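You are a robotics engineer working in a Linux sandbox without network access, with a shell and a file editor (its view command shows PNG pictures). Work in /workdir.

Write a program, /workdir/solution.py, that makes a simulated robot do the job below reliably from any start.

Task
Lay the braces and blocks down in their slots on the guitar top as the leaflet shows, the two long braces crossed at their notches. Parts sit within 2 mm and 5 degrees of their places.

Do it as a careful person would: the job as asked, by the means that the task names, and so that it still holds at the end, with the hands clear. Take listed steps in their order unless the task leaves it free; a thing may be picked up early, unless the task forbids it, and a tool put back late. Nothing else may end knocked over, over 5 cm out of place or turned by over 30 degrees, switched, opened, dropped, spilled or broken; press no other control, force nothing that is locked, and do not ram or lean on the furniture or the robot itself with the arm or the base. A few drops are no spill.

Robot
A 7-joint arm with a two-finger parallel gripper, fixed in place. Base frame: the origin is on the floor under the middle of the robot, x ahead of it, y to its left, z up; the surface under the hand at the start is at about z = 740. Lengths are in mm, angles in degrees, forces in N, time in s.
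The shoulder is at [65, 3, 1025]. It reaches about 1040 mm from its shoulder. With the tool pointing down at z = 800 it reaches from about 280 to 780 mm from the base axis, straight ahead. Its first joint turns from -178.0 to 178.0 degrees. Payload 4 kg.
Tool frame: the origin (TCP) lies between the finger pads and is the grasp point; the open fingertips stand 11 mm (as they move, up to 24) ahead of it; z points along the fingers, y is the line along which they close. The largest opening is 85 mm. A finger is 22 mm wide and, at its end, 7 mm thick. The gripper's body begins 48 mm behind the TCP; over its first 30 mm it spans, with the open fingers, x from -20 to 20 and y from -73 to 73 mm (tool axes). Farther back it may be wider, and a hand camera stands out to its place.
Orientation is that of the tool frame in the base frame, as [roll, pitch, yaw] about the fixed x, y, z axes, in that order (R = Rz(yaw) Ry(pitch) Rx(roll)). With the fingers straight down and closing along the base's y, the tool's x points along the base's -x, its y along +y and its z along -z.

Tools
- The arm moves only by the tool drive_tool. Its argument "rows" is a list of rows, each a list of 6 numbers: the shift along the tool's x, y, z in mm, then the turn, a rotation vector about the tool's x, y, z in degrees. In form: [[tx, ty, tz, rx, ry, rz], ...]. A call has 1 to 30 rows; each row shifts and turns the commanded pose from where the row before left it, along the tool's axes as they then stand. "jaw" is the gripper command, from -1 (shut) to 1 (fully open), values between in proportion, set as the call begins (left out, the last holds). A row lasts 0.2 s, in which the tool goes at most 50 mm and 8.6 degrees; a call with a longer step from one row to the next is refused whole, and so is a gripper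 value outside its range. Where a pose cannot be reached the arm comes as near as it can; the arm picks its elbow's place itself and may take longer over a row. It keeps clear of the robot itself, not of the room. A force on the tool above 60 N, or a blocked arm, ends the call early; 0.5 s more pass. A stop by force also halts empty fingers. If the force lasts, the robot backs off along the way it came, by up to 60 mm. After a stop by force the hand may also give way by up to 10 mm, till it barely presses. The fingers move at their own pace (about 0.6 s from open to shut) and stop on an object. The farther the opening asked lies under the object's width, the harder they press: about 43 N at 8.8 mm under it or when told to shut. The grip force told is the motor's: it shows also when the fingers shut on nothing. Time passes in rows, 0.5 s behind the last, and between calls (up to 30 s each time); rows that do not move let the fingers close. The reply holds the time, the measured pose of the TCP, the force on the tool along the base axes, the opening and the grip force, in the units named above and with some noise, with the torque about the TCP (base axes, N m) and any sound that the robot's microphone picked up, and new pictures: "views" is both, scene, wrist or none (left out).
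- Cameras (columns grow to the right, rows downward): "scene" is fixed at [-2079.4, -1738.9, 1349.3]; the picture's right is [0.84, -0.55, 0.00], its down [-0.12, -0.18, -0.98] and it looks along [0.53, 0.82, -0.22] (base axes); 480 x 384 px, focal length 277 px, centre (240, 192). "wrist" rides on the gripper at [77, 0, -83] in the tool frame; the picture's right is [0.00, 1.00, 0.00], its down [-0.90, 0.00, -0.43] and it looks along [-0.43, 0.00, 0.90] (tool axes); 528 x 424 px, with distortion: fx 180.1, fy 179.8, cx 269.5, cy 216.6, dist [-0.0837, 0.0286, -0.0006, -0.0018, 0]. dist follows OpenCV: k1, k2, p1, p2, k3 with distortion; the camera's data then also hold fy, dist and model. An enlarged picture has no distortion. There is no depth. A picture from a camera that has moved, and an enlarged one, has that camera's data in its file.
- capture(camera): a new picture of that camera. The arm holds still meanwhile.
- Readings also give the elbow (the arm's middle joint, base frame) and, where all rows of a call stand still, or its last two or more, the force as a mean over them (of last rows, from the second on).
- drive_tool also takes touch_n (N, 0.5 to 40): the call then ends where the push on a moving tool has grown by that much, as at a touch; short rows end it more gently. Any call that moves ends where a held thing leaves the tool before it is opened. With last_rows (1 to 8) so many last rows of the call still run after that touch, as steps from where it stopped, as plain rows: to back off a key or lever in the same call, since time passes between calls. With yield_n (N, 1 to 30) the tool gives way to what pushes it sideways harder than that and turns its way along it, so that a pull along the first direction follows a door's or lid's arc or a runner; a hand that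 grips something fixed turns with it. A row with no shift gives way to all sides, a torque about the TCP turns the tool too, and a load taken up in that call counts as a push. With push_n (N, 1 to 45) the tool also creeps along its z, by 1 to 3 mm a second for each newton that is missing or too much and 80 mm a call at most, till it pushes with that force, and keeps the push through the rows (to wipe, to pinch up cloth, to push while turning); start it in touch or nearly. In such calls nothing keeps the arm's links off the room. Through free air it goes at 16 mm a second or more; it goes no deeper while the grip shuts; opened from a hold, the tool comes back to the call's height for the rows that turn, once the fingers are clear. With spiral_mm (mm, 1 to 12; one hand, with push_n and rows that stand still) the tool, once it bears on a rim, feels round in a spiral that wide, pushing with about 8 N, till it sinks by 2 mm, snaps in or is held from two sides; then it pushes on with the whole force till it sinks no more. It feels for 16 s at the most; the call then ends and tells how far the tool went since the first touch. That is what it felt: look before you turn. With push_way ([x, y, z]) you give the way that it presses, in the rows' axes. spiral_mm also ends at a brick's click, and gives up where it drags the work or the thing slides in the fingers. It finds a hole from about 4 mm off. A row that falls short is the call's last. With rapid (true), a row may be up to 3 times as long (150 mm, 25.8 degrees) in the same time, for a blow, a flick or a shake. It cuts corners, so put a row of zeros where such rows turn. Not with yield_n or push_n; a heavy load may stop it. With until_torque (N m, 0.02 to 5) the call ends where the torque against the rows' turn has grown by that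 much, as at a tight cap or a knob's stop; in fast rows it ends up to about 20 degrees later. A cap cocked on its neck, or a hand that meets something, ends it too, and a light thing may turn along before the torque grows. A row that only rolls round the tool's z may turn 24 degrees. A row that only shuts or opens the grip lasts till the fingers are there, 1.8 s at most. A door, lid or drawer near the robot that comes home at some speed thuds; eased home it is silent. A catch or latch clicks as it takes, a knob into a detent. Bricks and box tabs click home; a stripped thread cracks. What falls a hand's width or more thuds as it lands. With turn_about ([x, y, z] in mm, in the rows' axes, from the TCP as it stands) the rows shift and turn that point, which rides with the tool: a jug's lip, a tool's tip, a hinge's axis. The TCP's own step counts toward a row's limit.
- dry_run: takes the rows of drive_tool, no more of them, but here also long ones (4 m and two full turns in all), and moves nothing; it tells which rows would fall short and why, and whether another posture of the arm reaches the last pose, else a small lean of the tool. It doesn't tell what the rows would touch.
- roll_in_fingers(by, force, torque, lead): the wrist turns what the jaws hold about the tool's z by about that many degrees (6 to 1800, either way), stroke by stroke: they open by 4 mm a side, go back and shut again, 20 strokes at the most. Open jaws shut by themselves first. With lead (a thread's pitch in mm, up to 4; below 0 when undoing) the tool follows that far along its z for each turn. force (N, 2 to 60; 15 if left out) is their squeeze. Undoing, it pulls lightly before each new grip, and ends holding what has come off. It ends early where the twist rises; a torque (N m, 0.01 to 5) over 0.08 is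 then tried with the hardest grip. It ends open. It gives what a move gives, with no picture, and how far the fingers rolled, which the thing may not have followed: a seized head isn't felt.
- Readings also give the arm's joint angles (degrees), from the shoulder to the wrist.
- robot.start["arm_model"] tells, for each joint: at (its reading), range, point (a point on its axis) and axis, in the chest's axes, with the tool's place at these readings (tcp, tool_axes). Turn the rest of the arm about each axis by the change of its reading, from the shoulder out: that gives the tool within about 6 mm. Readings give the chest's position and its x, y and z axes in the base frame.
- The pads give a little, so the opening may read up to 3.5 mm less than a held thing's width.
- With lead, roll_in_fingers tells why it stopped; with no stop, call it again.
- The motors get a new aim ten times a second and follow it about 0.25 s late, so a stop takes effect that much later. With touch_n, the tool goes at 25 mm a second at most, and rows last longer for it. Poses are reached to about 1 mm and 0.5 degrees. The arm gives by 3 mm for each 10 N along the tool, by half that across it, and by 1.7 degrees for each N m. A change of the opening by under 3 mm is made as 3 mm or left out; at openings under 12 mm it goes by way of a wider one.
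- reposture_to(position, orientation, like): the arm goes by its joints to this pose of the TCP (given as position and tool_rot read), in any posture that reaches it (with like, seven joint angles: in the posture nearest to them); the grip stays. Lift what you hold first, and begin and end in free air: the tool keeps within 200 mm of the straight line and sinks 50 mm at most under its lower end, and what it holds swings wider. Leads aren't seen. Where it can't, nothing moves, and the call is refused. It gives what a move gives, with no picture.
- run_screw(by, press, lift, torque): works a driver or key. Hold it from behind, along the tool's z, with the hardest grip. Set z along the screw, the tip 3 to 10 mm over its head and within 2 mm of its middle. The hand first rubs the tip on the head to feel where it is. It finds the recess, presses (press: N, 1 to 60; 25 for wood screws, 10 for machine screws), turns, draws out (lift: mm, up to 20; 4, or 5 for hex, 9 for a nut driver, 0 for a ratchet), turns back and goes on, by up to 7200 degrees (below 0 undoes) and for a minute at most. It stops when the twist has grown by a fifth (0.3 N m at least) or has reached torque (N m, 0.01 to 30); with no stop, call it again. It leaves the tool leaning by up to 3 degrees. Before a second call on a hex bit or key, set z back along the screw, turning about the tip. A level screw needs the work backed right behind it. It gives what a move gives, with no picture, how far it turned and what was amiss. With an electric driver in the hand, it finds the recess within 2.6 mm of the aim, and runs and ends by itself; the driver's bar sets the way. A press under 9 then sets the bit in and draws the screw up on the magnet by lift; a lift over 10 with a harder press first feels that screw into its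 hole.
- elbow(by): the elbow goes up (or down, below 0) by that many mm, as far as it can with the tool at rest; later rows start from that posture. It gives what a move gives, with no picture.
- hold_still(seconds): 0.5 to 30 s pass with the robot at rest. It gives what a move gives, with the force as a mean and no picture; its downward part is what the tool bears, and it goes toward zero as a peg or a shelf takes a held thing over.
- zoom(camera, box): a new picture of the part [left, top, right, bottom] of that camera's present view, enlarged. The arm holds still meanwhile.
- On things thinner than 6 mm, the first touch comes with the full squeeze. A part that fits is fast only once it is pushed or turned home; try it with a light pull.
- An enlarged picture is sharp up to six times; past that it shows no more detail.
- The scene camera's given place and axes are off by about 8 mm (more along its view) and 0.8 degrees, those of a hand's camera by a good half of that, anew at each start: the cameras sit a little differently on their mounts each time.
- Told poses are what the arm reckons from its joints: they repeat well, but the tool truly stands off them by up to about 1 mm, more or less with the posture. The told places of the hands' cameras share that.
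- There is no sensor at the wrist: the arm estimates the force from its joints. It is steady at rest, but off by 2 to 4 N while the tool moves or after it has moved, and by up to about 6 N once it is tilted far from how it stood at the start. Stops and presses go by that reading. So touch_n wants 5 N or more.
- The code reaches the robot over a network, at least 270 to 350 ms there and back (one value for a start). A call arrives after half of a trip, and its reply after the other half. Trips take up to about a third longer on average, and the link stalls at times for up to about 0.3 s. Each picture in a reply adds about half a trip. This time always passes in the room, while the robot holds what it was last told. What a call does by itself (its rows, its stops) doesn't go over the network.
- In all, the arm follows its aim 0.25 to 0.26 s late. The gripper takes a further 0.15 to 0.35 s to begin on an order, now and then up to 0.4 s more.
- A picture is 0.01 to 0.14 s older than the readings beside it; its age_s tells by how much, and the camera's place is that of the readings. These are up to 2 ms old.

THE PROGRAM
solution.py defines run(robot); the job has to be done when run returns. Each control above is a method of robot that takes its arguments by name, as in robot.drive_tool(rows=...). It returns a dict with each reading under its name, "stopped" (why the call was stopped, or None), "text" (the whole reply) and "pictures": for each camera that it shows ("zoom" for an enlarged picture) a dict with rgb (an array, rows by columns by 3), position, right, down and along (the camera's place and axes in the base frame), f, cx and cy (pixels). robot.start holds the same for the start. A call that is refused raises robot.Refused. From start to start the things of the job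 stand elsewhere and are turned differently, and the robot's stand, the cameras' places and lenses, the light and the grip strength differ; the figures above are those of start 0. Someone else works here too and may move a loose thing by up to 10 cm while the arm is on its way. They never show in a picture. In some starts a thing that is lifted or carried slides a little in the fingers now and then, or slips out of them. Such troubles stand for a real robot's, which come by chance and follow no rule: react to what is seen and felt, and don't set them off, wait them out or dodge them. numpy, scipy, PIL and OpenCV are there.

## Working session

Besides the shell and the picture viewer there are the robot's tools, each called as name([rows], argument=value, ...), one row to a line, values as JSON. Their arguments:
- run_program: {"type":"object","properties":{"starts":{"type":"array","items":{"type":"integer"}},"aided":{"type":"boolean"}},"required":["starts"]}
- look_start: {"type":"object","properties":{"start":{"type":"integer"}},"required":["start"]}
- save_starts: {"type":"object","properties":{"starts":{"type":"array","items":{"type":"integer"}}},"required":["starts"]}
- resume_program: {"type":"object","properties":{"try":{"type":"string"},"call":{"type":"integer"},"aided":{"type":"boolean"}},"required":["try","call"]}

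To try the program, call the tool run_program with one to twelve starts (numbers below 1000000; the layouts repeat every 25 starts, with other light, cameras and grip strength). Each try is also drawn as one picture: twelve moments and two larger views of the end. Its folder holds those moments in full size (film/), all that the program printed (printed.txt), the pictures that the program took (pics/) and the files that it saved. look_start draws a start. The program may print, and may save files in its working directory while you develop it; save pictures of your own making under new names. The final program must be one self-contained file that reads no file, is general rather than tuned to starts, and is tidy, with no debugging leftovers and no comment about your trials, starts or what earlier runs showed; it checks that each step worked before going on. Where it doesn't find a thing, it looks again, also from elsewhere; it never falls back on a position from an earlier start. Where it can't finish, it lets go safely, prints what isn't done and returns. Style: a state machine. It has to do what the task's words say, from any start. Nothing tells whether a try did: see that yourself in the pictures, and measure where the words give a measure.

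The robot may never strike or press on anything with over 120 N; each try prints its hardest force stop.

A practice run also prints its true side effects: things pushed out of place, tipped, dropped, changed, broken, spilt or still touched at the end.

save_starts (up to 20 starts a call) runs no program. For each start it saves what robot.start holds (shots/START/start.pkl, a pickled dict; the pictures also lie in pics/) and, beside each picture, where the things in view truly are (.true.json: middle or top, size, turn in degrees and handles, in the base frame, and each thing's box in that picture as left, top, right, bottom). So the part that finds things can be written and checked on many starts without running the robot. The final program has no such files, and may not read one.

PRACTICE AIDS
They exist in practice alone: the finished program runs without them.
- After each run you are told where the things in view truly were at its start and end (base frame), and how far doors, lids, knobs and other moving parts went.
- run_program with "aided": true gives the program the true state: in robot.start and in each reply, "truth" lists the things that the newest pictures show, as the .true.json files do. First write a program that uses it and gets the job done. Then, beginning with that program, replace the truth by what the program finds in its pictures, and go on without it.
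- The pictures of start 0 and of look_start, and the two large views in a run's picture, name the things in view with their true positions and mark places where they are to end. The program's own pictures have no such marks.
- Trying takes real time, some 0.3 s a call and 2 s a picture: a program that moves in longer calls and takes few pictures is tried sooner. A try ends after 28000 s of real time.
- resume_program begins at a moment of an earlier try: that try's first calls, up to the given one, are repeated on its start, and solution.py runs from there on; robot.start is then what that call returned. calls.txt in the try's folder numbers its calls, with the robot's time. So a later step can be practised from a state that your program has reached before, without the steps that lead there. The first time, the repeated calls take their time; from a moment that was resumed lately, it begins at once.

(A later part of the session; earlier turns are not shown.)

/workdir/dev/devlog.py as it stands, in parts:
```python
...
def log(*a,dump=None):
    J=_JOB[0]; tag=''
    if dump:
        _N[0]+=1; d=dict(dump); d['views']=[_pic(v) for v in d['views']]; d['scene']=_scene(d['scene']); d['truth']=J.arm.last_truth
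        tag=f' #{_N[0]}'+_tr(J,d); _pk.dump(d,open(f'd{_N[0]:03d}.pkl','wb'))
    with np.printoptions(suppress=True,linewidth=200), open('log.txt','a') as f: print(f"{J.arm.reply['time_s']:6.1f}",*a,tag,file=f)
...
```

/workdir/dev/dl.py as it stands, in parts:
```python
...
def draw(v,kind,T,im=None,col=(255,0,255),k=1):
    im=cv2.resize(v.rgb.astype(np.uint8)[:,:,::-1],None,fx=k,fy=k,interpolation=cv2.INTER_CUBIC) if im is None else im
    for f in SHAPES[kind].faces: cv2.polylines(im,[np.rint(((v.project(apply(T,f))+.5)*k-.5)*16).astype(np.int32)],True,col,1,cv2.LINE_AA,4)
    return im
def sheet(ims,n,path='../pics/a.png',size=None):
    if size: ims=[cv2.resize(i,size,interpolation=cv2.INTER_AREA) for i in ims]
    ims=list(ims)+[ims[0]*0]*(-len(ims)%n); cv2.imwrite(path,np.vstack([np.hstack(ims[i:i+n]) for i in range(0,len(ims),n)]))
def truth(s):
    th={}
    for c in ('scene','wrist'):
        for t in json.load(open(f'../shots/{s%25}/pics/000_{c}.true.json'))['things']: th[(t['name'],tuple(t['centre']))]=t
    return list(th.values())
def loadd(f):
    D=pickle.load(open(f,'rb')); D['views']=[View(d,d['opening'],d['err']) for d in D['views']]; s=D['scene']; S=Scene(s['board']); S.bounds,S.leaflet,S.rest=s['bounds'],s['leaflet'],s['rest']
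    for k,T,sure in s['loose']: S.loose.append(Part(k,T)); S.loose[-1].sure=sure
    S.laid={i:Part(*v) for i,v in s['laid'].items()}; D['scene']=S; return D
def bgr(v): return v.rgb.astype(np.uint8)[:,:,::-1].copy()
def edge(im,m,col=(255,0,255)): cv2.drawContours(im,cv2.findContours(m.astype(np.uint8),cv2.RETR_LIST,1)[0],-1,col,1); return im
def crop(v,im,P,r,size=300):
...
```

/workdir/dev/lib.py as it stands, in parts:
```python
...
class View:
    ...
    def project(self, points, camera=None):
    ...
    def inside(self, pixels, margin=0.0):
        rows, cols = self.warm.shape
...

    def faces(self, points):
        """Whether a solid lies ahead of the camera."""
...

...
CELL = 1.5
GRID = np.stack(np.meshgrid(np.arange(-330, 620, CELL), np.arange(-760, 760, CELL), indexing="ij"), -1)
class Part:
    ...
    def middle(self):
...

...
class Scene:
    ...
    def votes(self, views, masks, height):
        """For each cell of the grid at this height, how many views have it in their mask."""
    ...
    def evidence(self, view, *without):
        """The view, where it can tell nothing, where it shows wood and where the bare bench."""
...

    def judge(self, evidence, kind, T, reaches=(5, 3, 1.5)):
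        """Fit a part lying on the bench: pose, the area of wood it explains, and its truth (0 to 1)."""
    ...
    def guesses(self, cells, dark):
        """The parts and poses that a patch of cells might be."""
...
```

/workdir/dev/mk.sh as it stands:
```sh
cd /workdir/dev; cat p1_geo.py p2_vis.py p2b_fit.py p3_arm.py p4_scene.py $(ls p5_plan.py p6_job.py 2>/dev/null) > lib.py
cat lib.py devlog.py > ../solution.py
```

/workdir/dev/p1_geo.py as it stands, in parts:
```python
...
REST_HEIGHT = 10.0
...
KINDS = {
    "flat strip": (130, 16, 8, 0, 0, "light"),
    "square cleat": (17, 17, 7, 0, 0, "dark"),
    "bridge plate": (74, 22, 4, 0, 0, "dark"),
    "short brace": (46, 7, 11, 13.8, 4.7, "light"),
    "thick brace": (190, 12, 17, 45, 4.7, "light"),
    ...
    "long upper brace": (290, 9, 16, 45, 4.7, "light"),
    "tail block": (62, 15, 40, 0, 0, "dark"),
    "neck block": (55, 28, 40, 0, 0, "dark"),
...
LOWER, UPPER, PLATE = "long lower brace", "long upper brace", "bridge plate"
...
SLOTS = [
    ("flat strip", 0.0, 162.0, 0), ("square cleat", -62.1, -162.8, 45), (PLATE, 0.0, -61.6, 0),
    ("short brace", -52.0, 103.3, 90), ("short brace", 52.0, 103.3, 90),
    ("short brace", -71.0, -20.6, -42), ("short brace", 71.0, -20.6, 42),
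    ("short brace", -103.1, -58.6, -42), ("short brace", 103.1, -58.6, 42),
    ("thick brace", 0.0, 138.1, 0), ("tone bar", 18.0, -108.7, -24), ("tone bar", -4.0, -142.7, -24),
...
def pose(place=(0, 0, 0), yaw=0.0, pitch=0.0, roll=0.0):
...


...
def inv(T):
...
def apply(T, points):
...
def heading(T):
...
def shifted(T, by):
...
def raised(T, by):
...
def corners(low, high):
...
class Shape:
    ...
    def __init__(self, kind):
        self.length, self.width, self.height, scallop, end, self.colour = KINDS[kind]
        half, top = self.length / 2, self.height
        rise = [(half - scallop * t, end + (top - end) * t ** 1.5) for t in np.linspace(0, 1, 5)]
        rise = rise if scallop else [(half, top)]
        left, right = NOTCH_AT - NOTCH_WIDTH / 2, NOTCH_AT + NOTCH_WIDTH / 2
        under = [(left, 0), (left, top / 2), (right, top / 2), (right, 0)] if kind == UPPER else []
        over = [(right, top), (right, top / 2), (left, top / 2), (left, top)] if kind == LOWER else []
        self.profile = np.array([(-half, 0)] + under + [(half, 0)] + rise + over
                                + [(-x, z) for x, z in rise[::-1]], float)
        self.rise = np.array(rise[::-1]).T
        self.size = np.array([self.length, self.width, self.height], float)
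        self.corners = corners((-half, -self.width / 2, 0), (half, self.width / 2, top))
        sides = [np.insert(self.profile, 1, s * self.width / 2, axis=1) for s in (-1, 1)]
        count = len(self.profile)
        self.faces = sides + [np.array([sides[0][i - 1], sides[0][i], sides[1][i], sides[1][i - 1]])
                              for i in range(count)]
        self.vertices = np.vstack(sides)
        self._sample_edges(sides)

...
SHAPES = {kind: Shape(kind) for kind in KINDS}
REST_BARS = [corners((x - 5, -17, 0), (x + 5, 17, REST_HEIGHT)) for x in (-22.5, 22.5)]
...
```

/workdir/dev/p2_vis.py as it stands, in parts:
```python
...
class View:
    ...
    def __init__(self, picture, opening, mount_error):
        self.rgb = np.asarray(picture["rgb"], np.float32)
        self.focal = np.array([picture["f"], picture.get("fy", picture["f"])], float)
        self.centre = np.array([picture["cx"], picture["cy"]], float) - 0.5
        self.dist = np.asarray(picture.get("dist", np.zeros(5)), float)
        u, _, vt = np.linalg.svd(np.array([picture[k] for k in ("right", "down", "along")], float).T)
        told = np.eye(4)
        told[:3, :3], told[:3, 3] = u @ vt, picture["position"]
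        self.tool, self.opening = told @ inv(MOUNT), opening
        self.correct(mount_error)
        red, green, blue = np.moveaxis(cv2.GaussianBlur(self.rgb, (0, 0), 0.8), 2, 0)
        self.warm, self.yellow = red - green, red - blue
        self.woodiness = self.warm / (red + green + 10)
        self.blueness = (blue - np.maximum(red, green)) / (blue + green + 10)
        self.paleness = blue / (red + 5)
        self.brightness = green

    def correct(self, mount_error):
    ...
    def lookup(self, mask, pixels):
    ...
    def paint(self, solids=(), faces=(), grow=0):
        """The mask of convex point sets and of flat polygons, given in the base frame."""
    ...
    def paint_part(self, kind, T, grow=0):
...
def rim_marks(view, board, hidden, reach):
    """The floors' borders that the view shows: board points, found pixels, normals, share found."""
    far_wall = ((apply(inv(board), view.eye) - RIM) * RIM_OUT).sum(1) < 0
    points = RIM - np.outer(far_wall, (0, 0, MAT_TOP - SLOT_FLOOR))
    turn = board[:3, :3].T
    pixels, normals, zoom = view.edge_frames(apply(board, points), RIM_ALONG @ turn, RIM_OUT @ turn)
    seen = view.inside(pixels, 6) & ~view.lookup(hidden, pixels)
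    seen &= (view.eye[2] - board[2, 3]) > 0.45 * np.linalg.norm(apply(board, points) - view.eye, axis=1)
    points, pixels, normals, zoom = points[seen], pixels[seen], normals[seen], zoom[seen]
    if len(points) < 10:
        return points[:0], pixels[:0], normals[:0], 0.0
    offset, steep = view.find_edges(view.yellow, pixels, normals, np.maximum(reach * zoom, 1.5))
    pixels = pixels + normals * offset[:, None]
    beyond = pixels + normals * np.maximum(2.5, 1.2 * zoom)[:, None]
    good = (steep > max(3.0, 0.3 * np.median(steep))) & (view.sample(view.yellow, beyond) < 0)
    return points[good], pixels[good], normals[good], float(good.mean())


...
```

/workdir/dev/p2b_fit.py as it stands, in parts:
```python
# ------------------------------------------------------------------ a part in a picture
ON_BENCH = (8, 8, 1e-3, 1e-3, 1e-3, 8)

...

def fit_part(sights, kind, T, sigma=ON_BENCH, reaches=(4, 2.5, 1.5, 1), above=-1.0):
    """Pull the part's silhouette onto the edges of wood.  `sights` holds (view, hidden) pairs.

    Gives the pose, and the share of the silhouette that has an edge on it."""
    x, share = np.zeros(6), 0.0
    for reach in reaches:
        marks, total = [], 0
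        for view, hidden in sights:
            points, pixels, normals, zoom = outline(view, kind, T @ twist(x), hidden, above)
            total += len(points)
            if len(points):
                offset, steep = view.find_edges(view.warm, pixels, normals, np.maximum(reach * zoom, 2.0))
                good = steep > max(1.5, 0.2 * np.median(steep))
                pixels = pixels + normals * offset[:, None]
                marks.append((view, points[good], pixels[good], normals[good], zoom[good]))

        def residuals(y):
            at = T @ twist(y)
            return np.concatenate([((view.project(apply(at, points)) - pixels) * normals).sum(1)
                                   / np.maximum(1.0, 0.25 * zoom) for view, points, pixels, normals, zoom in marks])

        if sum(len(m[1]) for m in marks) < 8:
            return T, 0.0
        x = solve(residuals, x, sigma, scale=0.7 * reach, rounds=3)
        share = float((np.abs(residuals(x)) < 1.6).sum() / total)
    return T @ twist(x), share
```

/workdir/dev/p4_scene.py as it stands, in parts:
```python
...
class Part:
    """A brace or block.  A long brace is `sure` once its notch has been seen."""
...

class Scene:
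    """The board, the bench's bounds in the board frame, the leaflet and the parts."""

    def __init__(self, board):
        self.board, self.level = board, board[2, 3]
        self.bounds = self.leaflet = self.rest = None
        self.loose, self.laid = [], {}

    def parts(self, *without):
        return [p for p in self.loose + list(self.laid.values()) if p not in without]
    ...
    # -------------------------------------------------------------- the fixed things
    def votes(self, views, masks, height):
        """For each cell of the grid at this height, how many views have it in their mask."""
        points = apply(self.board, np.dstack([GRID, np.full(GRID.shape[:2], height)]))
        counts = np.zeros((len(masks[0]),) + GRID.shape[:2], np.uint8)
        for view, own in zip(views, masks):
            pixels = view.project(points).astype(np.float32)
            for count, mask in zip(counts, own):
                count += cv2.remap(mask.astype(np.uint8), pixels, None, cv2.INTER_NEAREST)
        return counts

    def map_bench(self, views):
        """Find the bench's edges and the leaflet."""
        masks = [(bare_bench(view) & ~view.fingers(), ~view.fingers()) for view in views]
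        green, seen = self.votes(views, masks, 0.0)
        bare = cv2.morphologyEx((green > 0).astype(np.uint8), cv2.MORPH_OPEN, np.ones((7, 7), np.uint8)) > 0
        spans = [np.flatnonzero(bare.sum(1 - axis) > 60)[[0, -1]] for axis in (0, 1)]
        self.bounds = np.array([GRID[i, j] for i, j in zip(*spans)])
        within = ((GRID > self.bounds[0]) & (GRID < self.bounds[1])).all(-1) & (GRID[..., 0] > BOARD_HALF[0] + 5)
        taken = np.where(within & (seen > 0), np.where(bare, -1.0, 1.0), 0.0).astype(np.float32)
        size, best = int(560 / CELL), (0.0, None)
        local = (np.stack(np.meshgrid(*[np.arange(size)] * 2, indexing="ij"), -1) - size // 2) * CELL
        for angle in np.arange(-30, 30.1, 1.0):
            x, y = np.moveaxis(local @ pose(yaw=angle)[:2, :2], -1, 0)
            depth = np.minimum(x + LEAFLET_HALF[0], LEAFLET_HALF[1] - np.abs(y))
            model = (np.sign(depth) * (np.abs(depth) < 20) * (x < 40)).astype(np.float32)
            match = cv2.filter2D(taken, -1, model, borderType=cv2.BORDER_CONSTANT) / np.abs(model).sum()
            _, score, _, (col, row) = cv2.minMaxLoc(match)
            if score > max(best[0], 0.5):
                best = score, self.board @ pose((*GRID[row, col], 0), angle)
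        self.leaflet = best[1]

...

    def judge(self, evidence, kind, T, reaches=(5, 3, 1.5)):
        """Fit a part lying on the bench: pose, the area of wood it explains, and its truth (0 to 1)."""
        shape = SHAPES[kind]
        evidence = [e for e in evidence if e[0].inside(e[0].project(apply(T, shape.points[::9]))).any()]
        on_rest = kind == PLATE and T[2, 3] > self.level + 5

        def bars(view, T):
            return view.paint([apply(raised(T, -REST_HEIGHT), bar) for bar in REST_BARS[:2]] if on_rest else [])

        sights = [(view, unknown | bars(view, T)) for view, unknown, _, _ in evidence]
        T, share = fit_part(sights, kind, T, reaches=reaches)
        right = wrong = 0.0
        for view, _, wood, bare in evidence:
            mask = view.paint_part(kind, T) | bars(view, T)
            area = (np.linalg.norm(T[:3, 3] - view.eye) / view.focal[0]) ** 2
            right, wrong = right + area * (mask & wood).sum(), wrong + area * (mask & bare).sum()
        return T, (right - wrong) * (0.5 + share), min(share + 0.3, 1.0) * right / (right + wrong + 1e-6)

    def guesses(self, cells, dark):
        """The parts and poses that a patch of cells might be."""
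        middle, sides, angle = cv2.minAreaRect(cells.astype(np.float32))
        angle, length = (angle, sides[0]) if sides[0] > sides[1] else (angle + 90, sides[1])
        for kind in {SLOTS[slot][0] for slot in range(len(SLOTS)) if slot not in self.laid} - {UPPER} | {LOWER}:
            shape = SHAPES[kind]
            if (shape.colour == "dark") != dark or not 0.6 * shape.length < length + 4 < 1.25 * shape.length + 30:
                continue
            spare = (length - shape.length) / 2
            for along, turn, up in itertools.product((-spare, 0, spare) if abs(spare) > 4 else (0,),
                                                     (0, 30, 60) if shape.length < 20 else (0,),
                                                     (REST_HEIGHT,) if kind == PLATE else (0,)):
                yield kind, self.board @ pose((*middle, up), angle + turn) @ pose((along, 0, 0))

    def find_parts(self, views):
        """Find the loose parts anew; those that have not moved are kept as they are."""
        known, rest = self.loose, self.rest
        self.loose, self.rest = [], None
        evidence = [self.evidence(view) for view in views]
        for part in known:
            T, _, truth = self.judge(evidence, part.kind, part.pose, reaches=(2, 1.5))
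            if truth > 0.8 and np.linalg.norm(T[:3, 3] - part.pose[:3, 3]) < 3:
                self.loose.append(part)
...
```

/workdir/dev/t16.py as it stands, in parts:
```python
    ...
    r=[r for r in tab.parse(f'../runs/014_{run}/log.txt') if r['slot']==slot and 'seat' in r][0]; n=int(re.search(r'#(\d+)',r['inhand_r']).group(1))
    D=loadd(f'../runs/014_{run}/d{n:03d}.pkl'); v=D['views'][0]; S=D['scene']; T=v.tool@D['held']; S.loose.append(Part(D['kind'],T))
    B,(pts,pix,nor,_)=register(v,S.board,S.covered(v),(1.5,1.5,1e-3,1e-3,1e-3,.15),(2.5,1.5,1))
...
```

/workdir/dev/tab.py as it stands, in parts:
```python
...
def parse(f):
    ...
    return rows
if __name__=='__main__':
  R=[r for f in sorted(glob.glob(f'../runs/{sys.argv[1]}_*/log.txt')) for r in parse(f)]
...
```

View /workdir/start0/pics/000_wrist.png

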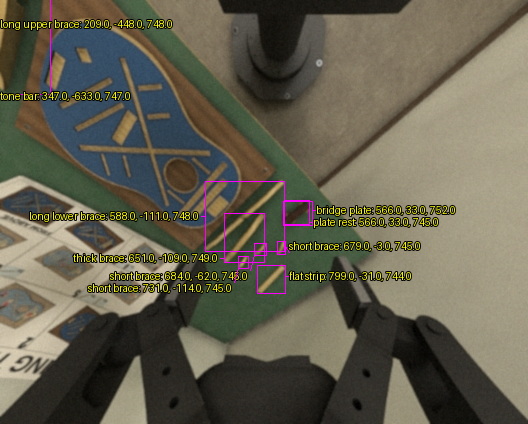

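```bash
cd /workdir/dev; cat > t20.py <<'E'
from dl import *
D=loadd('../runs/014_start1/d001.pkl'); S=D['scene']; V=D['views']
for t in truth(1):
    if 'block' in t['name']: print(t['name'],t['centre'],t['yaw'],apply(inv(S.board),t['centre']).round(), t.get('size'))
print(S.bounds)
t=[t for t in truth(1) if t['name']=='tail block'][0]
ims=[]
for v in V:
    if v.inside(v.project(np.array(t['centre'],float)),5) and v.faces(np.array([t['centre']],float)):
        _,unk,wood,bare=S.evidence(v)
        im=bgr(v); ims.append(crop(v,im,t['centre'],70)); edge(im,unk); edge(im,wood,(0,255,255)); ims.append(crop(v,im,t['centre'],70))
sheet(ims,4)
ev=[S.evidence(v) for v in V]
masks = [(wood, cv2.erode(bare.astype(np.uint8), np.ones((2, 2), np.uint8)), wood & (2 * view.warm > view.yellow)) for view, _, wood, bare in ev]
wood,bare,dark=S.votes(V,masks,3.0)
count, labels, stats, _ = cv2.connectedComponentsWithStats(((wood > 0) & (bare == 0)).astype(np.uint8))
for label in np.flatnonzero(stats[1:, 4] * CELL ** 2 > 100) + 1:
    p=labels==label; print(cv2.minAreaRect(GRID[p].astype(np.float32)), dark[p].sum()/wood[p].sum())
    for kind,T in S.guesses(GRID[p], dark[p].sum() > 0.4 * wood[p].sum()):
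        print('  ',kind,S.judge(ev,kind,T)[1:])
E
python3 t20.py
```

```text
neck block [719.0, -399.0, 760.0] 155.0 [ 266. -381.   19.] [55.0, 28.0, 40.0]
tail block [393.0, -523.0, 760.0] -79.0 [ -60. -505.   19.] [62.0, 15.0, 40.0]
[[-205.5 -595. ]
 [ 490.5  602. ]]
((-68.74039459228516, -513.0481567382812), (41.47855758666992, 75.30858612060547), 11.309932708740234) 0.8697097944377267
   bridge plate (np.float64(7413.511643947475), np.float64(0.6542920899568148))
   tail block (np.float64(4378.418670645642), np.float64(0.3681063710039546))
   tail block (np.float64(9456.744169460255), np.float64(0.6346803977152663))
   tail block (np.float64(6721.059845112522), np.float64(0.5378351392230958))
   neck block (np.float64(5513.4127966226715), np.float64(0.44472423290507007))
   neck block (np.float64(7170.259201047138), np.float64(0.5323215246314869))
   neck block (np.float64(6921.208911126812), np.float64(0.5445854602584466))
```

View /workdir/pics/a.png

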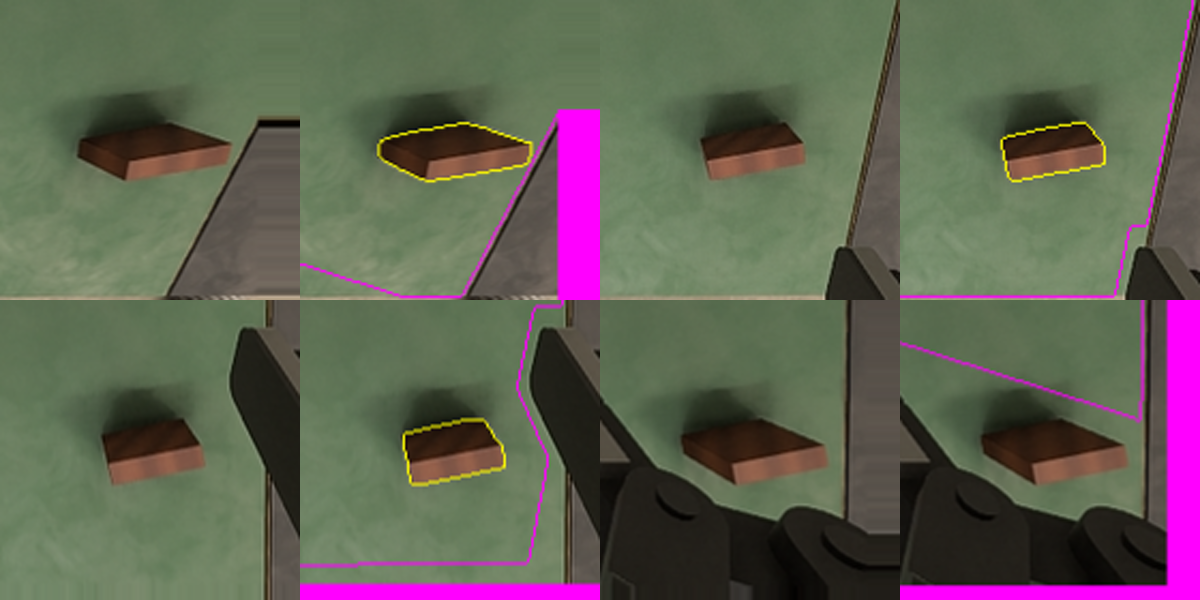

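```bash
cd /workdir/dev; cat > t21.py <<'E'
from dl import *
D=loadd('../runs/014_start2/d001.pkl'); S=D['scene']; V=D['views']
for t in truth(2):
    if 'block' in t['name']: print(t['name'],t['centre'],t['yaw'],apply(inv(S.board),t['centre']).round(), t.get('size'))
ims=[]
for p in S.loose:
    if p.kind=='tail block':
        print(p.middle.round(), apply(inv(S.board),p.middle).round(), S.judge([S.evidence(v,p) for v in V],p.kind,p.pose)[1:])
        for v in V:
            if v.inside(v.project(p.middle),5) and v.faces(p.middle[None]):
                im=draw(v,p.kind,p.pose); ims.append(crop(v,im,p.middle,70,240))
sheet(ims,5)
E
python3 t21.py; grep -h -B6 -A3 TROUBLE ../runs/014_start[2-6]/log.txt | cut -c1-150 | head -40
```

```text
neck block [713.0, -503.0, 760.0] 72.0 [ 260. -434.   20.] [55.0, 28.0, 40.0]
tail block [480.0, -541.0, 760.0] -69.0 [  27. -473.   20.] [62.0, 15.0, 40.0]
[ 480. -541.  760.] [  28. -473.   20.] (np.float64(21775.97979886213), np.float64(0.9888415529925043))
[ 717. -508.  760.] [ 264. -440.   20.] (np.float64(-141.98114897905873), np.float64(0.0))
  72.3    at [94, 68, -10, 29, 15, 74, -33] model [710.  73. -30.] 
  72.3    look [0.28 0.4  0.16] 1.0 
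  79.5    down [-0.27  0.04  0.82 -0.21  0.1   0.03] None 
  79.5 state grip 
  81.3    grip 16.0 37.2 [1.4, -0.3, -0.6] 
  81.3 state set_down 
  83.1 TROUBLE stopped in row 5: the held thing left the tool; the commanded pose is now the measured one 
  83.1 state recover 
  83.1    opening 0.0 [ -1. 740. 814.] 7, 15.2, 68.5, -33.0] | elbow: [40.1, 388.0, 1187.1] | joints allow a turn about the tool's z of: [150.0, -220.
  84.1 state survey 
```

View /workdir/pics/a.png

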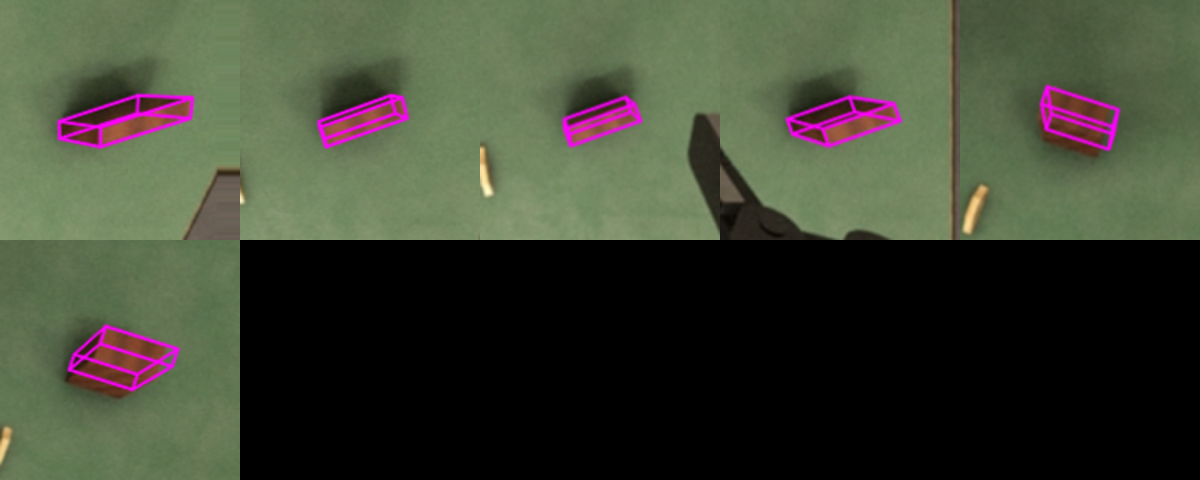

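```bash
cd /workdir/dev; grep -h inhand ../runs/01[34]_*/log.txt | python3 -c "
import sys,re,numpy as np
for l in sys.stdin:
    m=re.findall(r'\[([-\d. e]+)\]',l)
    if len(m)<2: continue
    a=np.array(m[0].split(),float); t=np.array(m[1].split(),float)
    if abs(a[0])>0.8 or abs(t[0])>1.5 or abs(t[2])>1.6 or int(l.split()[-1])>1: print(l.strip()[:130])
"; cat t11.py; sed -n '/nudge/,+3p' ../runs/014_start1/log.txt | head -12; grep -n -A8 ' 48[0-9]\.' ../runs/014_start1/calls.txt | head -20 | cut -c1-200
python3 - <<'E'
import sys; sys.argv=['','']
from tab import *
R=[r for f in sorted(glob.glob('../runs/01[34]_*/log.txt')) for r in parse(f)]
import collections
by=collections.defaultdict(list)
for r in R:
    if 'check' in r: by[r['slot']].append(np.r_[r['check'],float(r['check_r'].split()[0])])
np.set_printoptions(suppress=True,precision=2)
for s,a in by.items(): a=np.array(a); print(s,len(a),'max',abs(a[:,:3]).max(0),'share min',a[:,3].min())
E
```

```text
228.5    inhand [-2.13 -0.1  -0.03] 0.83 6.8  #9 truth [0.7 0.2 0.4] 0 tilt 0
119.2    inhand [-0.   -0.13 -0.05] 0.64 16.8  #4 truth [ 4.4 -0.   0.1] -90 tilt 0
140.0    inhand [-1.19  0.01 -0.07] 1.0 16.1  #3 truth [ 2.7  0.1 -1.4] 0 tilt 0
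171.6    inhand [0.09 0.   0.01] 0.6 17.2  #5 truth [ 1.1 -1.1 -1.8] -1 tilt 1
234.3    inhand [ 0.04 -0.04  0.  ] 0.76 6.8  #9 truth [-0.1  1.5 -2. ] 0 tilt 0
283.9    inhand [ 0.01 -0.02 -0.09] 0.81 6.8  #11 truth [ 0.7  1.6 -2. ] 1 tilt 1
412.7    inhand [-0.09 -0.   -0.03] 1.0 6.8  #16 truth [ 0.8  0.8 -2.1] 0 tilt 0
443.9    inhand [ 1.7  -0.04  0.17] 1.0 6.8  #18 truth [ 2.3 -1.  -1.3] 0 tilt 1
474.2    inhand [ 0.   -0.02  0.12] 1.0 6.8  #20 truth [ 0.4  0.6 -1.9] -1 tilt 1
504.5    inhand [ 0.11  0.06 -0.22] 1.0 12.0  #22 truth [ 2.  -0.3 -1.8] 0 tilt 0
537.3    inhand [ 0.19  0.02 -0.1 ] 0.95 7.9  #24 truth [ 1.4 -0.2 -1.9] 0 tilt 0
687.7    inhand [-0.2   0.17  0.13] 1.0 8.8  #29 truth [ 1.2 -1.9 -2. ] 0 tilt 0
719.2    inhand [-0.07  0.21 -0.02] 1.0 8.8  #31 truth [-0.6 -0.8 -1.8] -0 tilt 0
750.9    inhand [-1.48  0.26  0.1 ] 0.72 14.8  #33 truth [1.6 0.2 2.3] 0 tilt 0
348.2    inhand [-0.06  0.03 -0.14] 0.85 6.8  #14 truth [-1.7 -0.6  0.4] -0 tilt 1
676.6    inhand [ 0.95  0.2  -0.18] 1.0 8.8  #31 truth [ 1.5 -0.9  2.3] -0 tilt 2
from dl import *
import time,sys
class FakeArm(Arm):
    def __init__(s): s.shoulder=np.array([60,0,1024.7]); s.opening=20
for s in (0,1,9,11,19):
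    D=pickle.load(open(f'../runs/009_start{s}/d.pkl','rb'))
    vs=[View(d,85,D['err']) for d in D['survey']]; S=Scene(D['board']); S.map_bench(vs); S.find_parts(vs)
    A=FakeArm(); P=Planner(A,S); out=[]; t=time.time()
    for slot,(kind,*_) in enumerate(SLOTS):
        c=[p for p in S.loose if p.kind==kind or (kind==UPPER and p.kind==LOWER)]
        seat=slot_pose(S.board,slot)
        if c:
            p=c[0]; p.kind=kind; cost,g=P.grasp(p,seat); tag=''
            if g is None: cost,g=P.grasp(p); tag='F'
            if g is None: out.append(f'{slot}:NONE nudge {P.nudge(p) is not None}')
            else:
                r=inv(p.pose)@g.tool; a=np.round(hand_angles(r)).astype(int)
                if tag or cost>5: out.append(f'{slot}:{tag}{cost:.0f} {a} o{g.opening:.0f} z{apply(r,(0,0,24))[[0,2]].round(1)}')
                A.tool=raised(g.tool,25); h=inv(g.tool)@p.pose
                goal=P.free_place(p,h,g.width) if tag else P.laying(p,h,seat,g.width)[1]@inv(h)
                if goal is None or P.route(raised(goal,32),p,apply(h,p.shape.points[::3])) is None: out.append(f'{slot}:NOROUTE')
            S.loose.remove(p)
        S.laid[slot]=Part(kind,seat)
    print(s,round(time.time()-t,1),'; '.join(out))
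 474.7 state nudge 
 484.0    at [-42, 26, 2, 120, -1, 35, 44] model [380.  35.  42.] 
 490.1 state survey 
 492.3    at [-32, 17, -1, 104, -1, 57, 32] model [461.  57.  32.] 
 515.2 state nudge 
 526.7    at [-37, 25, 8, 120, -6, 35, 49] model [381.  35.  42.] 
 532.9 state survey 
 536.1    at [-27, 24, 7, 93, -5, 61, 36] model [512.  61.  33.] 
 558.3 state nudge 
 569.8    at [-35, 26, 11, 120, -8, 35, 51] model [379.  35.  42.] 
 576.0 state survey 
 578.3    at [-27, 21, 10, 97, -6, 60, 39] model [493.  59.  35.] 
271:271 484.0 s drive_tool
272:272 488.4 s drive_tool
273-273 490.1 s drive_tool
274-274 492.3 s drive_tool
275-275 494.6 s drive_tool
276-276 495.0 s zoom
277-277 497.7 s drive_tool
278-278 498.0 s zoom
279-279 500.0 s drive_tool
280-280 500.4 s zoom
0 7 max [1.53 0.57 0.26] share min 0.95
1 7 max [1.59 1.38 0.48] share min 0.96
2 7 max [0.95 0.35 0.55] share min 0.54
3 7 max [1.71 0.43 1.18] share min 0.71
4 7 max [1.45 0.74 0.23] share min 0.91
5 7 max [0.75 0.66 0.98] share min 0.75
6 7 max [0.83 0.38 0.33] share min 0.96
7 7 max [0.9  0.63 0.38] share min 0.59
8 7 max [0.77 0.61 0.25] share min 0.76
9 7 max [0.77 0.29 0.17] share min 0.98
10 7 max [1.01 0.49 0.34] share min 1.0
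11 6 max [1.06 0.27 0.24] share min 1.0
12 6 max [0.49 0.43 0.15] share min 1.0
13 6 max [1.84 1.03 0.21] share min 0.73
14 6 max [1.73 0.94 0.63] share min 0.94
15 6 max [1.11 1.08 0.66] share min 0.94
```

```bash
cd /workdir/dev; python3 -c "
from dl import *
for t in truth(1): print({k:v for k,v in t.items() if k!='box'})
D=loadd('../runs/014_start1/d001.pkl'); S=D['scene']; print(S.board[:3,3],heading(S.board),S.leaflet[:3,3],heading(S.leaflet),S.bounds)
print([len(truth(s)) for s in range(25)])
" | cut -c1-170 | awk 'NR<4 || /template|leaflet|board|top|rest|^\[/'
```

```text
{'name': 'long lower brace', 'centre': [417.0, 249.0, 748.0], 'size': [290.0, 9.0, 16.0], 'yaw': 5.0, 'tilt': 0, 'foot_top_z': [740.0, 756.0]}
{'name': 'long upper brace', 'centre': [426.0, -274.0, 748.0], 'size': [290.0, 9.0, 16.0], 'yaw': 2.0, 'tilt': 0, 'foot_top_z': [740.0, 756.0]}
{'name': 'tone bar', 'centre': [471.0, -330.0, 747.0], 'size': [125.0, 8.0, 13.0], 'yaw': -174.0, 'tilt': 0, 'foot_top_z': [740.0, 753.0]}
{'name': 'tone bar', 'centre': [400.0, -245.0, 747.0], 'size': [125.0, 8.0, 13.0], 'yaw': -1.0, 'tilt': 0, 'foot_top_z': [740.0, 753.0]}
{'name': 'short brace', 'centre': [305.0, -361.0, 745.0], 'size': [46.0, 7.0, 11.0], 'yaw': -22.0, 'tilt': 0, 'foot_top_z': [740.0, 751.0]}
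{'name': 'short brace', 'centre': [581.0, -335.0, 745.0], 'size': [46.0, 7.0, 11.0], 'yaw': 7.0, 'tilt': 0, 'foot_top_z': [740.0, 751.0]}
{'name': 'short brace', 'centre': [576.0, 297.0, 745.0], 'size': [46.0, 7.0, 11.0], 'yaw': -17.0, 'tilt': 0, 'foot_top_z': [740.0, 751.0]}
{'name': 'short brace', 'centre': [652.0, -298.0, 745.0], 'size': [46.0, 7.0, 11.0], 'yaw': 26.0, 'tilt': 0, 'foot_top_z': [740.0, 751.0]}
{'name': 'neck block', 'centre': [719.0, -399.0, 760.0], 'size': [55.0, 28.0, 40.0], 'yaw': 155.0, 'tilt': 0, 'foot_top_z': [740.0, 780.0]}
{'name': 'tail block', 'centre': [393.0, -523.0, 760.0], 'size': [62.0, 15.0, 40.0], 'yaw': -79.0, 'tilt': 0, 'foot_top_z': [740.0, 780.0]}
{'name': 'square cleat', 'centre': [521.0, -432.0, 743.0], 'size': [17.0, 17.0, 7.0], 'yaw': 43.0, 'tilt': 0, 'foot_top_z': [740.0, 747.0]}
{'name': 'bracing leaflet', 'centre': [762.0, -45.0, 873.0], 'size': [420.0, 193.0, 265.0], 'yaw': -84.0, 'tilt': 0, 'foot_top_z': [740.0, 1005.0]}
[452.94139265 -17.69490178 740.53225683] -0.04894620867286545 [763.41864114 -44.46014369 740.53225683] 5.951053791327134 [[-205.5 -595. ]
[11, 12, 16, 11, 11, 11, 11, 15, 16, 15, 16, 10, 16, 14, 12, 10, 15, 16, 16, 11, 16, 16, 13, 9, 11]
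```

```bash
cd /workdir/dev; cp -r /workdir/dev /workdir/dev_bak1; python3 - <<'E'
import re
s=open('p4_scene.py').read()
a=s.index('    def votes(self'); b=s.index('    def map_bench')
s=s[:a]+'''    def votes(self, views, masks, height, cells=GRID):
        """For each cell of the grid at this height, how many views have it in their masks."""
        points = apply(self.board, np.dstack([cells, np.full(cells.shape[:2], height)]))
        counts = np.zeros((len(masks[0]),) + cells.shape[:2], np.uint8)
        for view, own in zip(views, masks):
            pixels = view.project(points).astype(np.float32)
            for count, mask in zip(counts, own):
                count += cv2.remap(mask.astype(np.uint8), pixels, None, cv2.INTER_NEAREST)
        return counts

'''+s[b:]
a=s.index('    def judge(self')
s=s[:a]+'''    def judge(self, evidence, kind, T, reaches=(5, 3, 1.5)):
        """Fit a part lying on the bench: pose, the area of wood it explains, and its truth (0 to 1)."""
        shape = SHAPES[kind]
        evidence = [e for e in evidence if e[0].inside(e[0].project(apply(T, shape.points[::9]))).any()]
        on_rest = kind == PLATE and T[2, 3] > self.level + 5

        def bars(view, T):
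            return view.paint([apply(raised(T, -REST_HEIGHT), bar) for bar in REST_BARS[:2]] if on_rest else [])

        up = np.abs(T[2, :3]) > 0.8
        sights = [(view, unknown | bars(view, T)) for view, unknown, _, _ in evidence]
        T, share = fit_part(sights, kind, T, np.where(np.r_[~up, up], 8, FIXED), reaches)
        right = wrong = 0.0
        for view, _, wood, bare in evidence:
            mask = view.paint_part(kind, T) | bars(view, T)
            area = (np.linalg.norm(T[:3, 3] - view.eye) / view.focal[0]) ** 2
            right, wrong = right + area * (mask & wood).sum(), wrong + area * (mask & bare).sum()
        return T, (right - wrong) * (0.5 + share), min(share + 0.3, 1.0) * right / (right + wrong + 1e-6)

    def restings(self):
        """The ways in which the parts still wanted may rest: kind, pose over the bench, size."""
        wanted = {kind for slot, (kind, *_) in enumerate(SLOTS) if slot not in self.laid}
        for kind in sorted(wanted - {UPPER} | {LOWER} if UPPER in wanted else wanted):
            shape, turns = SHAPES[kind], [np.eye(4)]
            if kind in self.tumbled:
                turns += [pose(roll=roll) for roll in ((90, -90, 180) if shape.scalloped else (90,))]
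                turns += [pose(pitch=90)] if "block" in kind else []
            for turn in turns:
                low, high = np.sort(apply(turn, shape.corners[[0, -1]]), 0)
                yield kind, shifted(turn, -np.r_[(low + high)[:2] / 2, low[2]]), high - low
            if kind == PLATE:
                yield kind, pose((0, 0, REST_HEIGHT)), shape.size + (0, 0, REST_HEIGHT)

    def guesses(self, views, masks, window, patch):
        """The parts and poses whose footprints fit into a patch of the grid, the fullest first."""
        cells, found = GRID[window], []
        wood, bare, dark = self.votes(views, masks, 3.0, cells)
        for kind, resting, size in self.restings():
            clear = bare + (0 if SHAPES[kind].scalloped else self.votes(views, masks, size[2] - 2, cells)[1])
            worth = np.where(clear > 0, -1.0, 1.0 * patch).astype(np.float32)
            score, cell, angle, under = match_footprint(worth, size[:2] / CELL)
            if score > 0.35 * under.sum() and (dark[under].sum() > 0.4 * wood[under].sum()) == SHAPES[kind].dark:
                found.append((score, kind, self.board @ pose((*cells[cell], 0), angle) @ resting))
        found.sort(key=lambda guess: -guess[0])
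        return [(kind, T) for score, kind, T in found if score > 0.3 * found[0][0]]

    def find_parts(self, views):
        """Find the loose parts anew; those that have not moved are kept as they are."""
        known, rest = self.loose, self.rest
        self.loose, self.rest = [], None
        evidence = [self.evidence(view) for view in views]
        for part in known:
            T, _, truth = self.judge(evidence, part.kind, part.pose, reaches=(2, 1.5))
            if part.kind not in self.tumbled and truth > 0.8 and np.linalg.norm(T[:3, 3] - part.pose[:3, 3]) < 3:
                self.loose.append(part)
        if any(part.kind == PLATE for part in self.loose) or not any(part.kind == PLATE for part in known):
            self.rest = rest
        for _ in range(3):
            before, evidence = len(self.loose), [self.evidence(view) for view in views]
            masks = [(wood, cv2.erode(bare.astype(np.uint8), np.ones((2, 2), np.uint8)), wood & view.dark)
                     for view, _, wood, bare in evidence]
            wood, bare, _ = self.votes(views, masks, 3.0)
            _, labels, stats, _ = cv2.connectedComponentsWithStats(((wood > 0) & (bare == 0)).astype(np.uint8))
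            for label in np.flatnonzero(stats[1:, 4] * CELL ** 2 > 80) + 1:
                left, top, width, height = stats[label, :4]
                window = np.s_[max(top - 8, 0):top + height + 8, max(left - 8, 0):left + width + 8]
                tries = [(kind, *self.judge(evidence, kind, T))
                         for kind, T in self.guesses(views, masks, window, labels[window] == label)]
                tries = [t for t in tries if t[3] > 0.7]
                if tries:
                    self.add(Part(*max(tries, key=lambda t: t[2])[:2]))
            if len(self.loose) == before:
                break

    def add(self, part):
        self.loose.append(part)
        if part.kind == PLATE and part.pose[2, 3] > self.level + 5:
            self.rest = raised(part.pose, -REST_HEIGHT)
'''
s=s.replace('''class Scene:
''','''def match_footprint(worth, size):
    """The best place for a rectangle on a map of worths: score, cell, angle and the cells under it."""
    rows, cols = worth.shape
    spread, best = int(np.hypot(*size) / 2) + 1, (-np.inf, (0, 0), 0.0)
    if size[0] > 1.3 * np.hypot(rows, cols):
        return (*best, np.zeros(worth.shape, bool))

    def footprint(along_rows, along_cols, angle):
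        offsets = np.stack(np.meshgrid(along_rows, along_cols, indexing="ij"), -1)
        return (np.abs(offsets @ pose(yaw=angle)[:2, :2]) <= size / 2).all(-1)

    steps = np.arange(-spread, spread + 1)
    for angle in np.arange(0, 180, min(10.0, 200 / size[0])):
        model = footprint(steps, steps, angle).astype(np.float32)
        match = cv2.filter2D(worth, -1, model * size.prod() / model.sum(), borderType=cv2.BORDER_CONSTANT)
        _, score, _, (col, row) = cv2.minMaxLoc(cv2.blur(match, (3, 3)))
        best = max(best, (score, (row, col), angle))
    score, (row, col), angle = best
    return (*best, footprint(np.arange(rows) - row, np.arange(cols) - col, angle))


class Scene:
''')
s=s.replace("self.loose, self.laid = [], {}","self.loose, self.laid, self.tumbled = [], {}, set()")
s=s.replace("if score > 0.35 * under.sum() and","if score > 0.35 * size[:2].prod() / CELL ** 2 and")
open('p4_scene.py','w').write(s)

s=open('p1_geo.py').read()
s=s.replace("self.length, self.width, self.height, scallop, end, self.colour = KINDS[kind]","self.length, self.width, self.height, scallop, end, colour = KINDS[kind]\n        self.dark, self.scalloped = colour == \"dark\", scallop > 0")
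open('p1_geo.py','w').write(s)
s=open('p2_vis.py').read()
s=s.replace("        self.paleness = blue / (red + 5)\n        self.brightness = green\n","        self.brightness, self.dark = green, 2 * self.warm > self.yellow\n")
open('p2_vis.py','w').write(s)
s=open('p2b_fit.py').read()
s=s.replace("ON_BENCH = (8, 8, 1e-3, 1e-3, 1e-3, 8)","FIXED = 1e-3")
s=s.replace("sigma=ON_BENCH, reaches=(4, 2.5, 1.5, 1), above","sigma, reaches, above")
s=s.replace('''                good = steep > max(1.5, 0.2 * np.median(steep))
                pixels = pixels + normals * offset[:, None]
''','''                pixels = pixels + normals * offset[:, None]
                good = (steep > max(1.5, 0.2 * np.median(steep))) & ~view.lookup(hidden, pixels + 2 * normals)
''')
open('p2b_fit.py','w').write(s)
E
grep -n paleness p*.py; sh mk.sh
cat > t23.py <<'E'
from dl import *
import time,sys
def test(f,tumbled=()):
    D=loadd(f); S=D['scene']; old=S.loose; S.loose=[]; S.rest=None; S.tumbled=set(tumbled); t=time.time(); S.find_parts(D['views'])
    want=collections.Counter(k if k!=UPPER else LOWER for i,(k,*_) in enumerate(SLOTS) if i not in S.laid); got=collections.Counter(p.kind for p in S.loose)
    ev=[min(S.judge([S.evidence(v,p) for v in D['views']],p.kind,p.pose,(1.5,))[2] for p in S.loose)] if 0 else ''
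    print(f[8:],len(S.loose),'missing',dict(want-got),'extra',dict(got-want),'tipped',[p.kind for p in S.loose if p.pose[2,2]<.9],round(time.time()-t),flush=True)
if __name__=='__main__':
  for f in sorted(glob.glob(f'../runs/{sys.argv[1]}*/log.txt')):
    ns=[int(l.split('#')[1].split()[0]) for l in open(f) if ' found ' in l][:2]
    for n in ns: test(f.replace('log.txt',f'd{n:03d}.pkl'),KINDS if len(sys.argv)>2 else ())
E
python3 t23.py 01[34]
```

```text
013_start0/d001.pkl 16 missing {} extra {} tipped [] 9
014_start1/d001.pkl 16 missing {} extra {} tipped [] 7
014_start1/d004.pkl 15 missing {} extra {} tipped [] 6
014_start2/d001.pkl 16 missing {} extra {} tipped [] 8
014_start2/d032.pkl 1 missing {} extra {} tipped [] 1
014_start3/d001.pkl 16 missing {} extra {} tipped [] 8
014_start3/d016.pkl 9 missing {} extra {} tipped [] 5
014_start4/d001.pkl 16 missing {} extra {} tipped [] 8
014_start4/d002.pkl 16 missing {} extra {} tipped [] 9
014_start5/d001.pkl 16 missing {} extra {} tipped [] 8
014_start5/d024.pkl 5 missing {} extra {} tipped [] 3
014_start6/d001.pkl 16 missing {} extra {} tipped [] 10
014_start6/d002.pkl 16 missing {} extra {} tipped [] 12
```

```bash
cd /workdir/dev; python3 t23.py 014_start[126] all; for s in 2 3 4 5; do echo == $s; grep -B5 'state survey' ../runs/014_start$s/log.txt | grep -v ' at \|state' | cut -c1-120 | tail -n +2; done; grep -h -A8 'SLOT 2 ' ../runs/01[34]*/log.txt >/dev/null; python3 - <<'E'
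from tab import *
R=[r for f in sorted(glob.glob('../runs/01[34]_*/log.txt')) for r in parse(f)]
print([r['seat'][2] for r in R if r['slot']==2 and 'seat' in r])
E
```

```text
014_start1/d001.pkl 16 missing {} extra {} tipped [] 22
014_start1/d004.pkl 15 missing {} extra {} tipped [] 19
014_start2/d001.pkl 16 missing {} extra {} tipped ['short brace'] 23
014_start2/d032.pkl 1 missing {} extra {} tipped [] 2
014_start6/d001.pkl 16 missing {} extra {} tipped [] 26
014_start6/d002.pkl 16 missing {} extra {} tipped [] 36
== 2
--
 579.0    down [ 0.25  0.62  0.34 -0.09  0.3  -0.57] None 
 580.9    grip 61.2 32.9 [-0.9, 0.1, -0.3] 
== 3
--
 336.8    look [0.81 0.45 0.16] 0.99 
 344.0    down [ 0.44  0.57 -0.21 -0.02 -0.1   0.23] None 
 345.9    grip 0.0 29.6 [0.7, 2.1, 0.2] 
== 4
--
  78.3    down [ 0.06 -0.33 -0.25 -0.02  0.21  0.07] None 
  80.6    grip 16.3 22.3 [1.5, 1.9, -2.8] 
--
 351.6    look [1.16 0.54 0.17] 0.99 
 359.2    down [-0.03  0.04 -0.5  -0.37  0.   -0.29] None 
 361.0    grip 0.0 18.8 [-0.6, 0.9, 0.8] 
--
 561.7    down [-0.37 -0.56 -0.25 -0.2  -0.1   0.02] None 
 563.6    grip 7.9 22.6 [0.6, 0.6, 0.2] 
== 5
--
 438.5    down [ 0.1  -0.35 -0.03  0.13 -0.01  0.12] None 
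 440.5    grip 8.0 41.1 [0.2, -0.4, 0.8] 
[np.float64(-2.4), np.float64(-1.82), np.float64(-8.92), np.float64(-2.54), np.float64(-2.47), np.float64(-2.19), np.float64(-2.28)]
```

```bash
cd /workdir/dev; grep -A18 'SLOT 2 ' ../runs/014_start2/log.txt | grep -v state | cut -c1-170; grep -A18 'SLOT 13 ' ../runs/014_start[23]/log.txt | grep  'seat\|spiral\|SLOT\|check' | cut -c1-170;  sed -n 1,3p ../runs/014_start2/calls.txt; grep -A3 'SLOT 14' ../runs/014_start2/log.txt | grep SLOT | cut -c1-150
```

```text
 126.0 SLOT 2 bridge plate cost 2.3 (np.float64(34.0), np.float64(22.0), 1, True) [180.  -0.   0.] 
 130.8    at [48, 26, -1, 117, 0, 38, -55] model [396.  38. -54.] 
 130.8    look [-0.33  0.44 -0.64] 0.93 
 138.0    down [ 0.28  0.07 -0.39  0.1   0.1   0.06] None 
 139.8    grip 22.0 32.9 [-1.7, -0.9, 1.5] 
 139.8    gripfit [-0.37 -0.34 -0.3 ] 0.6 
 144.1    at [-25, 35, -5, 106, 5, 38, 17] model [449.  38.  21.] 
 144.1    inhand [-0.   -0.01 -0.17] 0.65 22.0  #6 truth [-0.9  0.7 -0. ] 0 tilt 0
 144.1    reg [ 0.25  0.34 -0.   -0.   -0.   -0.21] 115 0.97 
 148.8    seat [ 0.19 -0.49 -8.92  0.2  -0.   -0.02] [-1.2, 0.1, -0.9] True 
 152.7    reg [-0.09 -0.13 -0.   -0.    0.   -0.03] 198 0.87 
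 152.7    check [-0.39  0.35 -0.04] 0.54  #7
../runs/014_start2/log.txt: 480.6 SLOT 13 long upper brace cost 1.9 (np.float64(21.0), np.float64(9.0), 1, True) [-0. -0.  0.] 
../runs/014_start2/log.txt- 514.4    seat [ 0.32  0.07 -7.96 -0.2  -0.1   0.06] [-1.4, 0.2, 3.2] True 
../runs/014_start2/log.txt- 532.0    spiral [-1.43 -2.   -4.16 -0.7   0.2   0.46]  since the first touch: [-2.8, 0.1, -3.6] | chest position: [-0.0, -0.4, 1024.8] | chest
../runs/014_start2/log.txt- 536.1 state check 
../runs/014_start3/log.txt: 574.5 SLOT 13 long upper brace cost 1.9 (np.float64(21.0), np.float64(9.0), 1, True) [-0. -0.  0.] 
../runs/014_start3/log.txt- 609.4    seat [ 0.28  0.23 -7.5   0.1  -0.2   0.2 ] [0.3, 2.3, -0.6] True 
../runs/014_start3/log.txt- 615.1    spiral [-2.48 -0.42 -1.19  0.1  -0.2  -0.2 ]  since the first touch: [-0.1, -3.0, -6.4] | chest position: [0.1, 0.1, 1024.9] | chest 
../runs/014_start3/log.txt- 619.0 state check 
1 2.3 s drive_tool
2 9.8 s reposture_to
3 10.1 s zoom
 536.1 SLOT 14 tail block cost 0.1 (np.float64(27.0), np.float64(15.0), 1, True) [180.  -0.   0.] 
```

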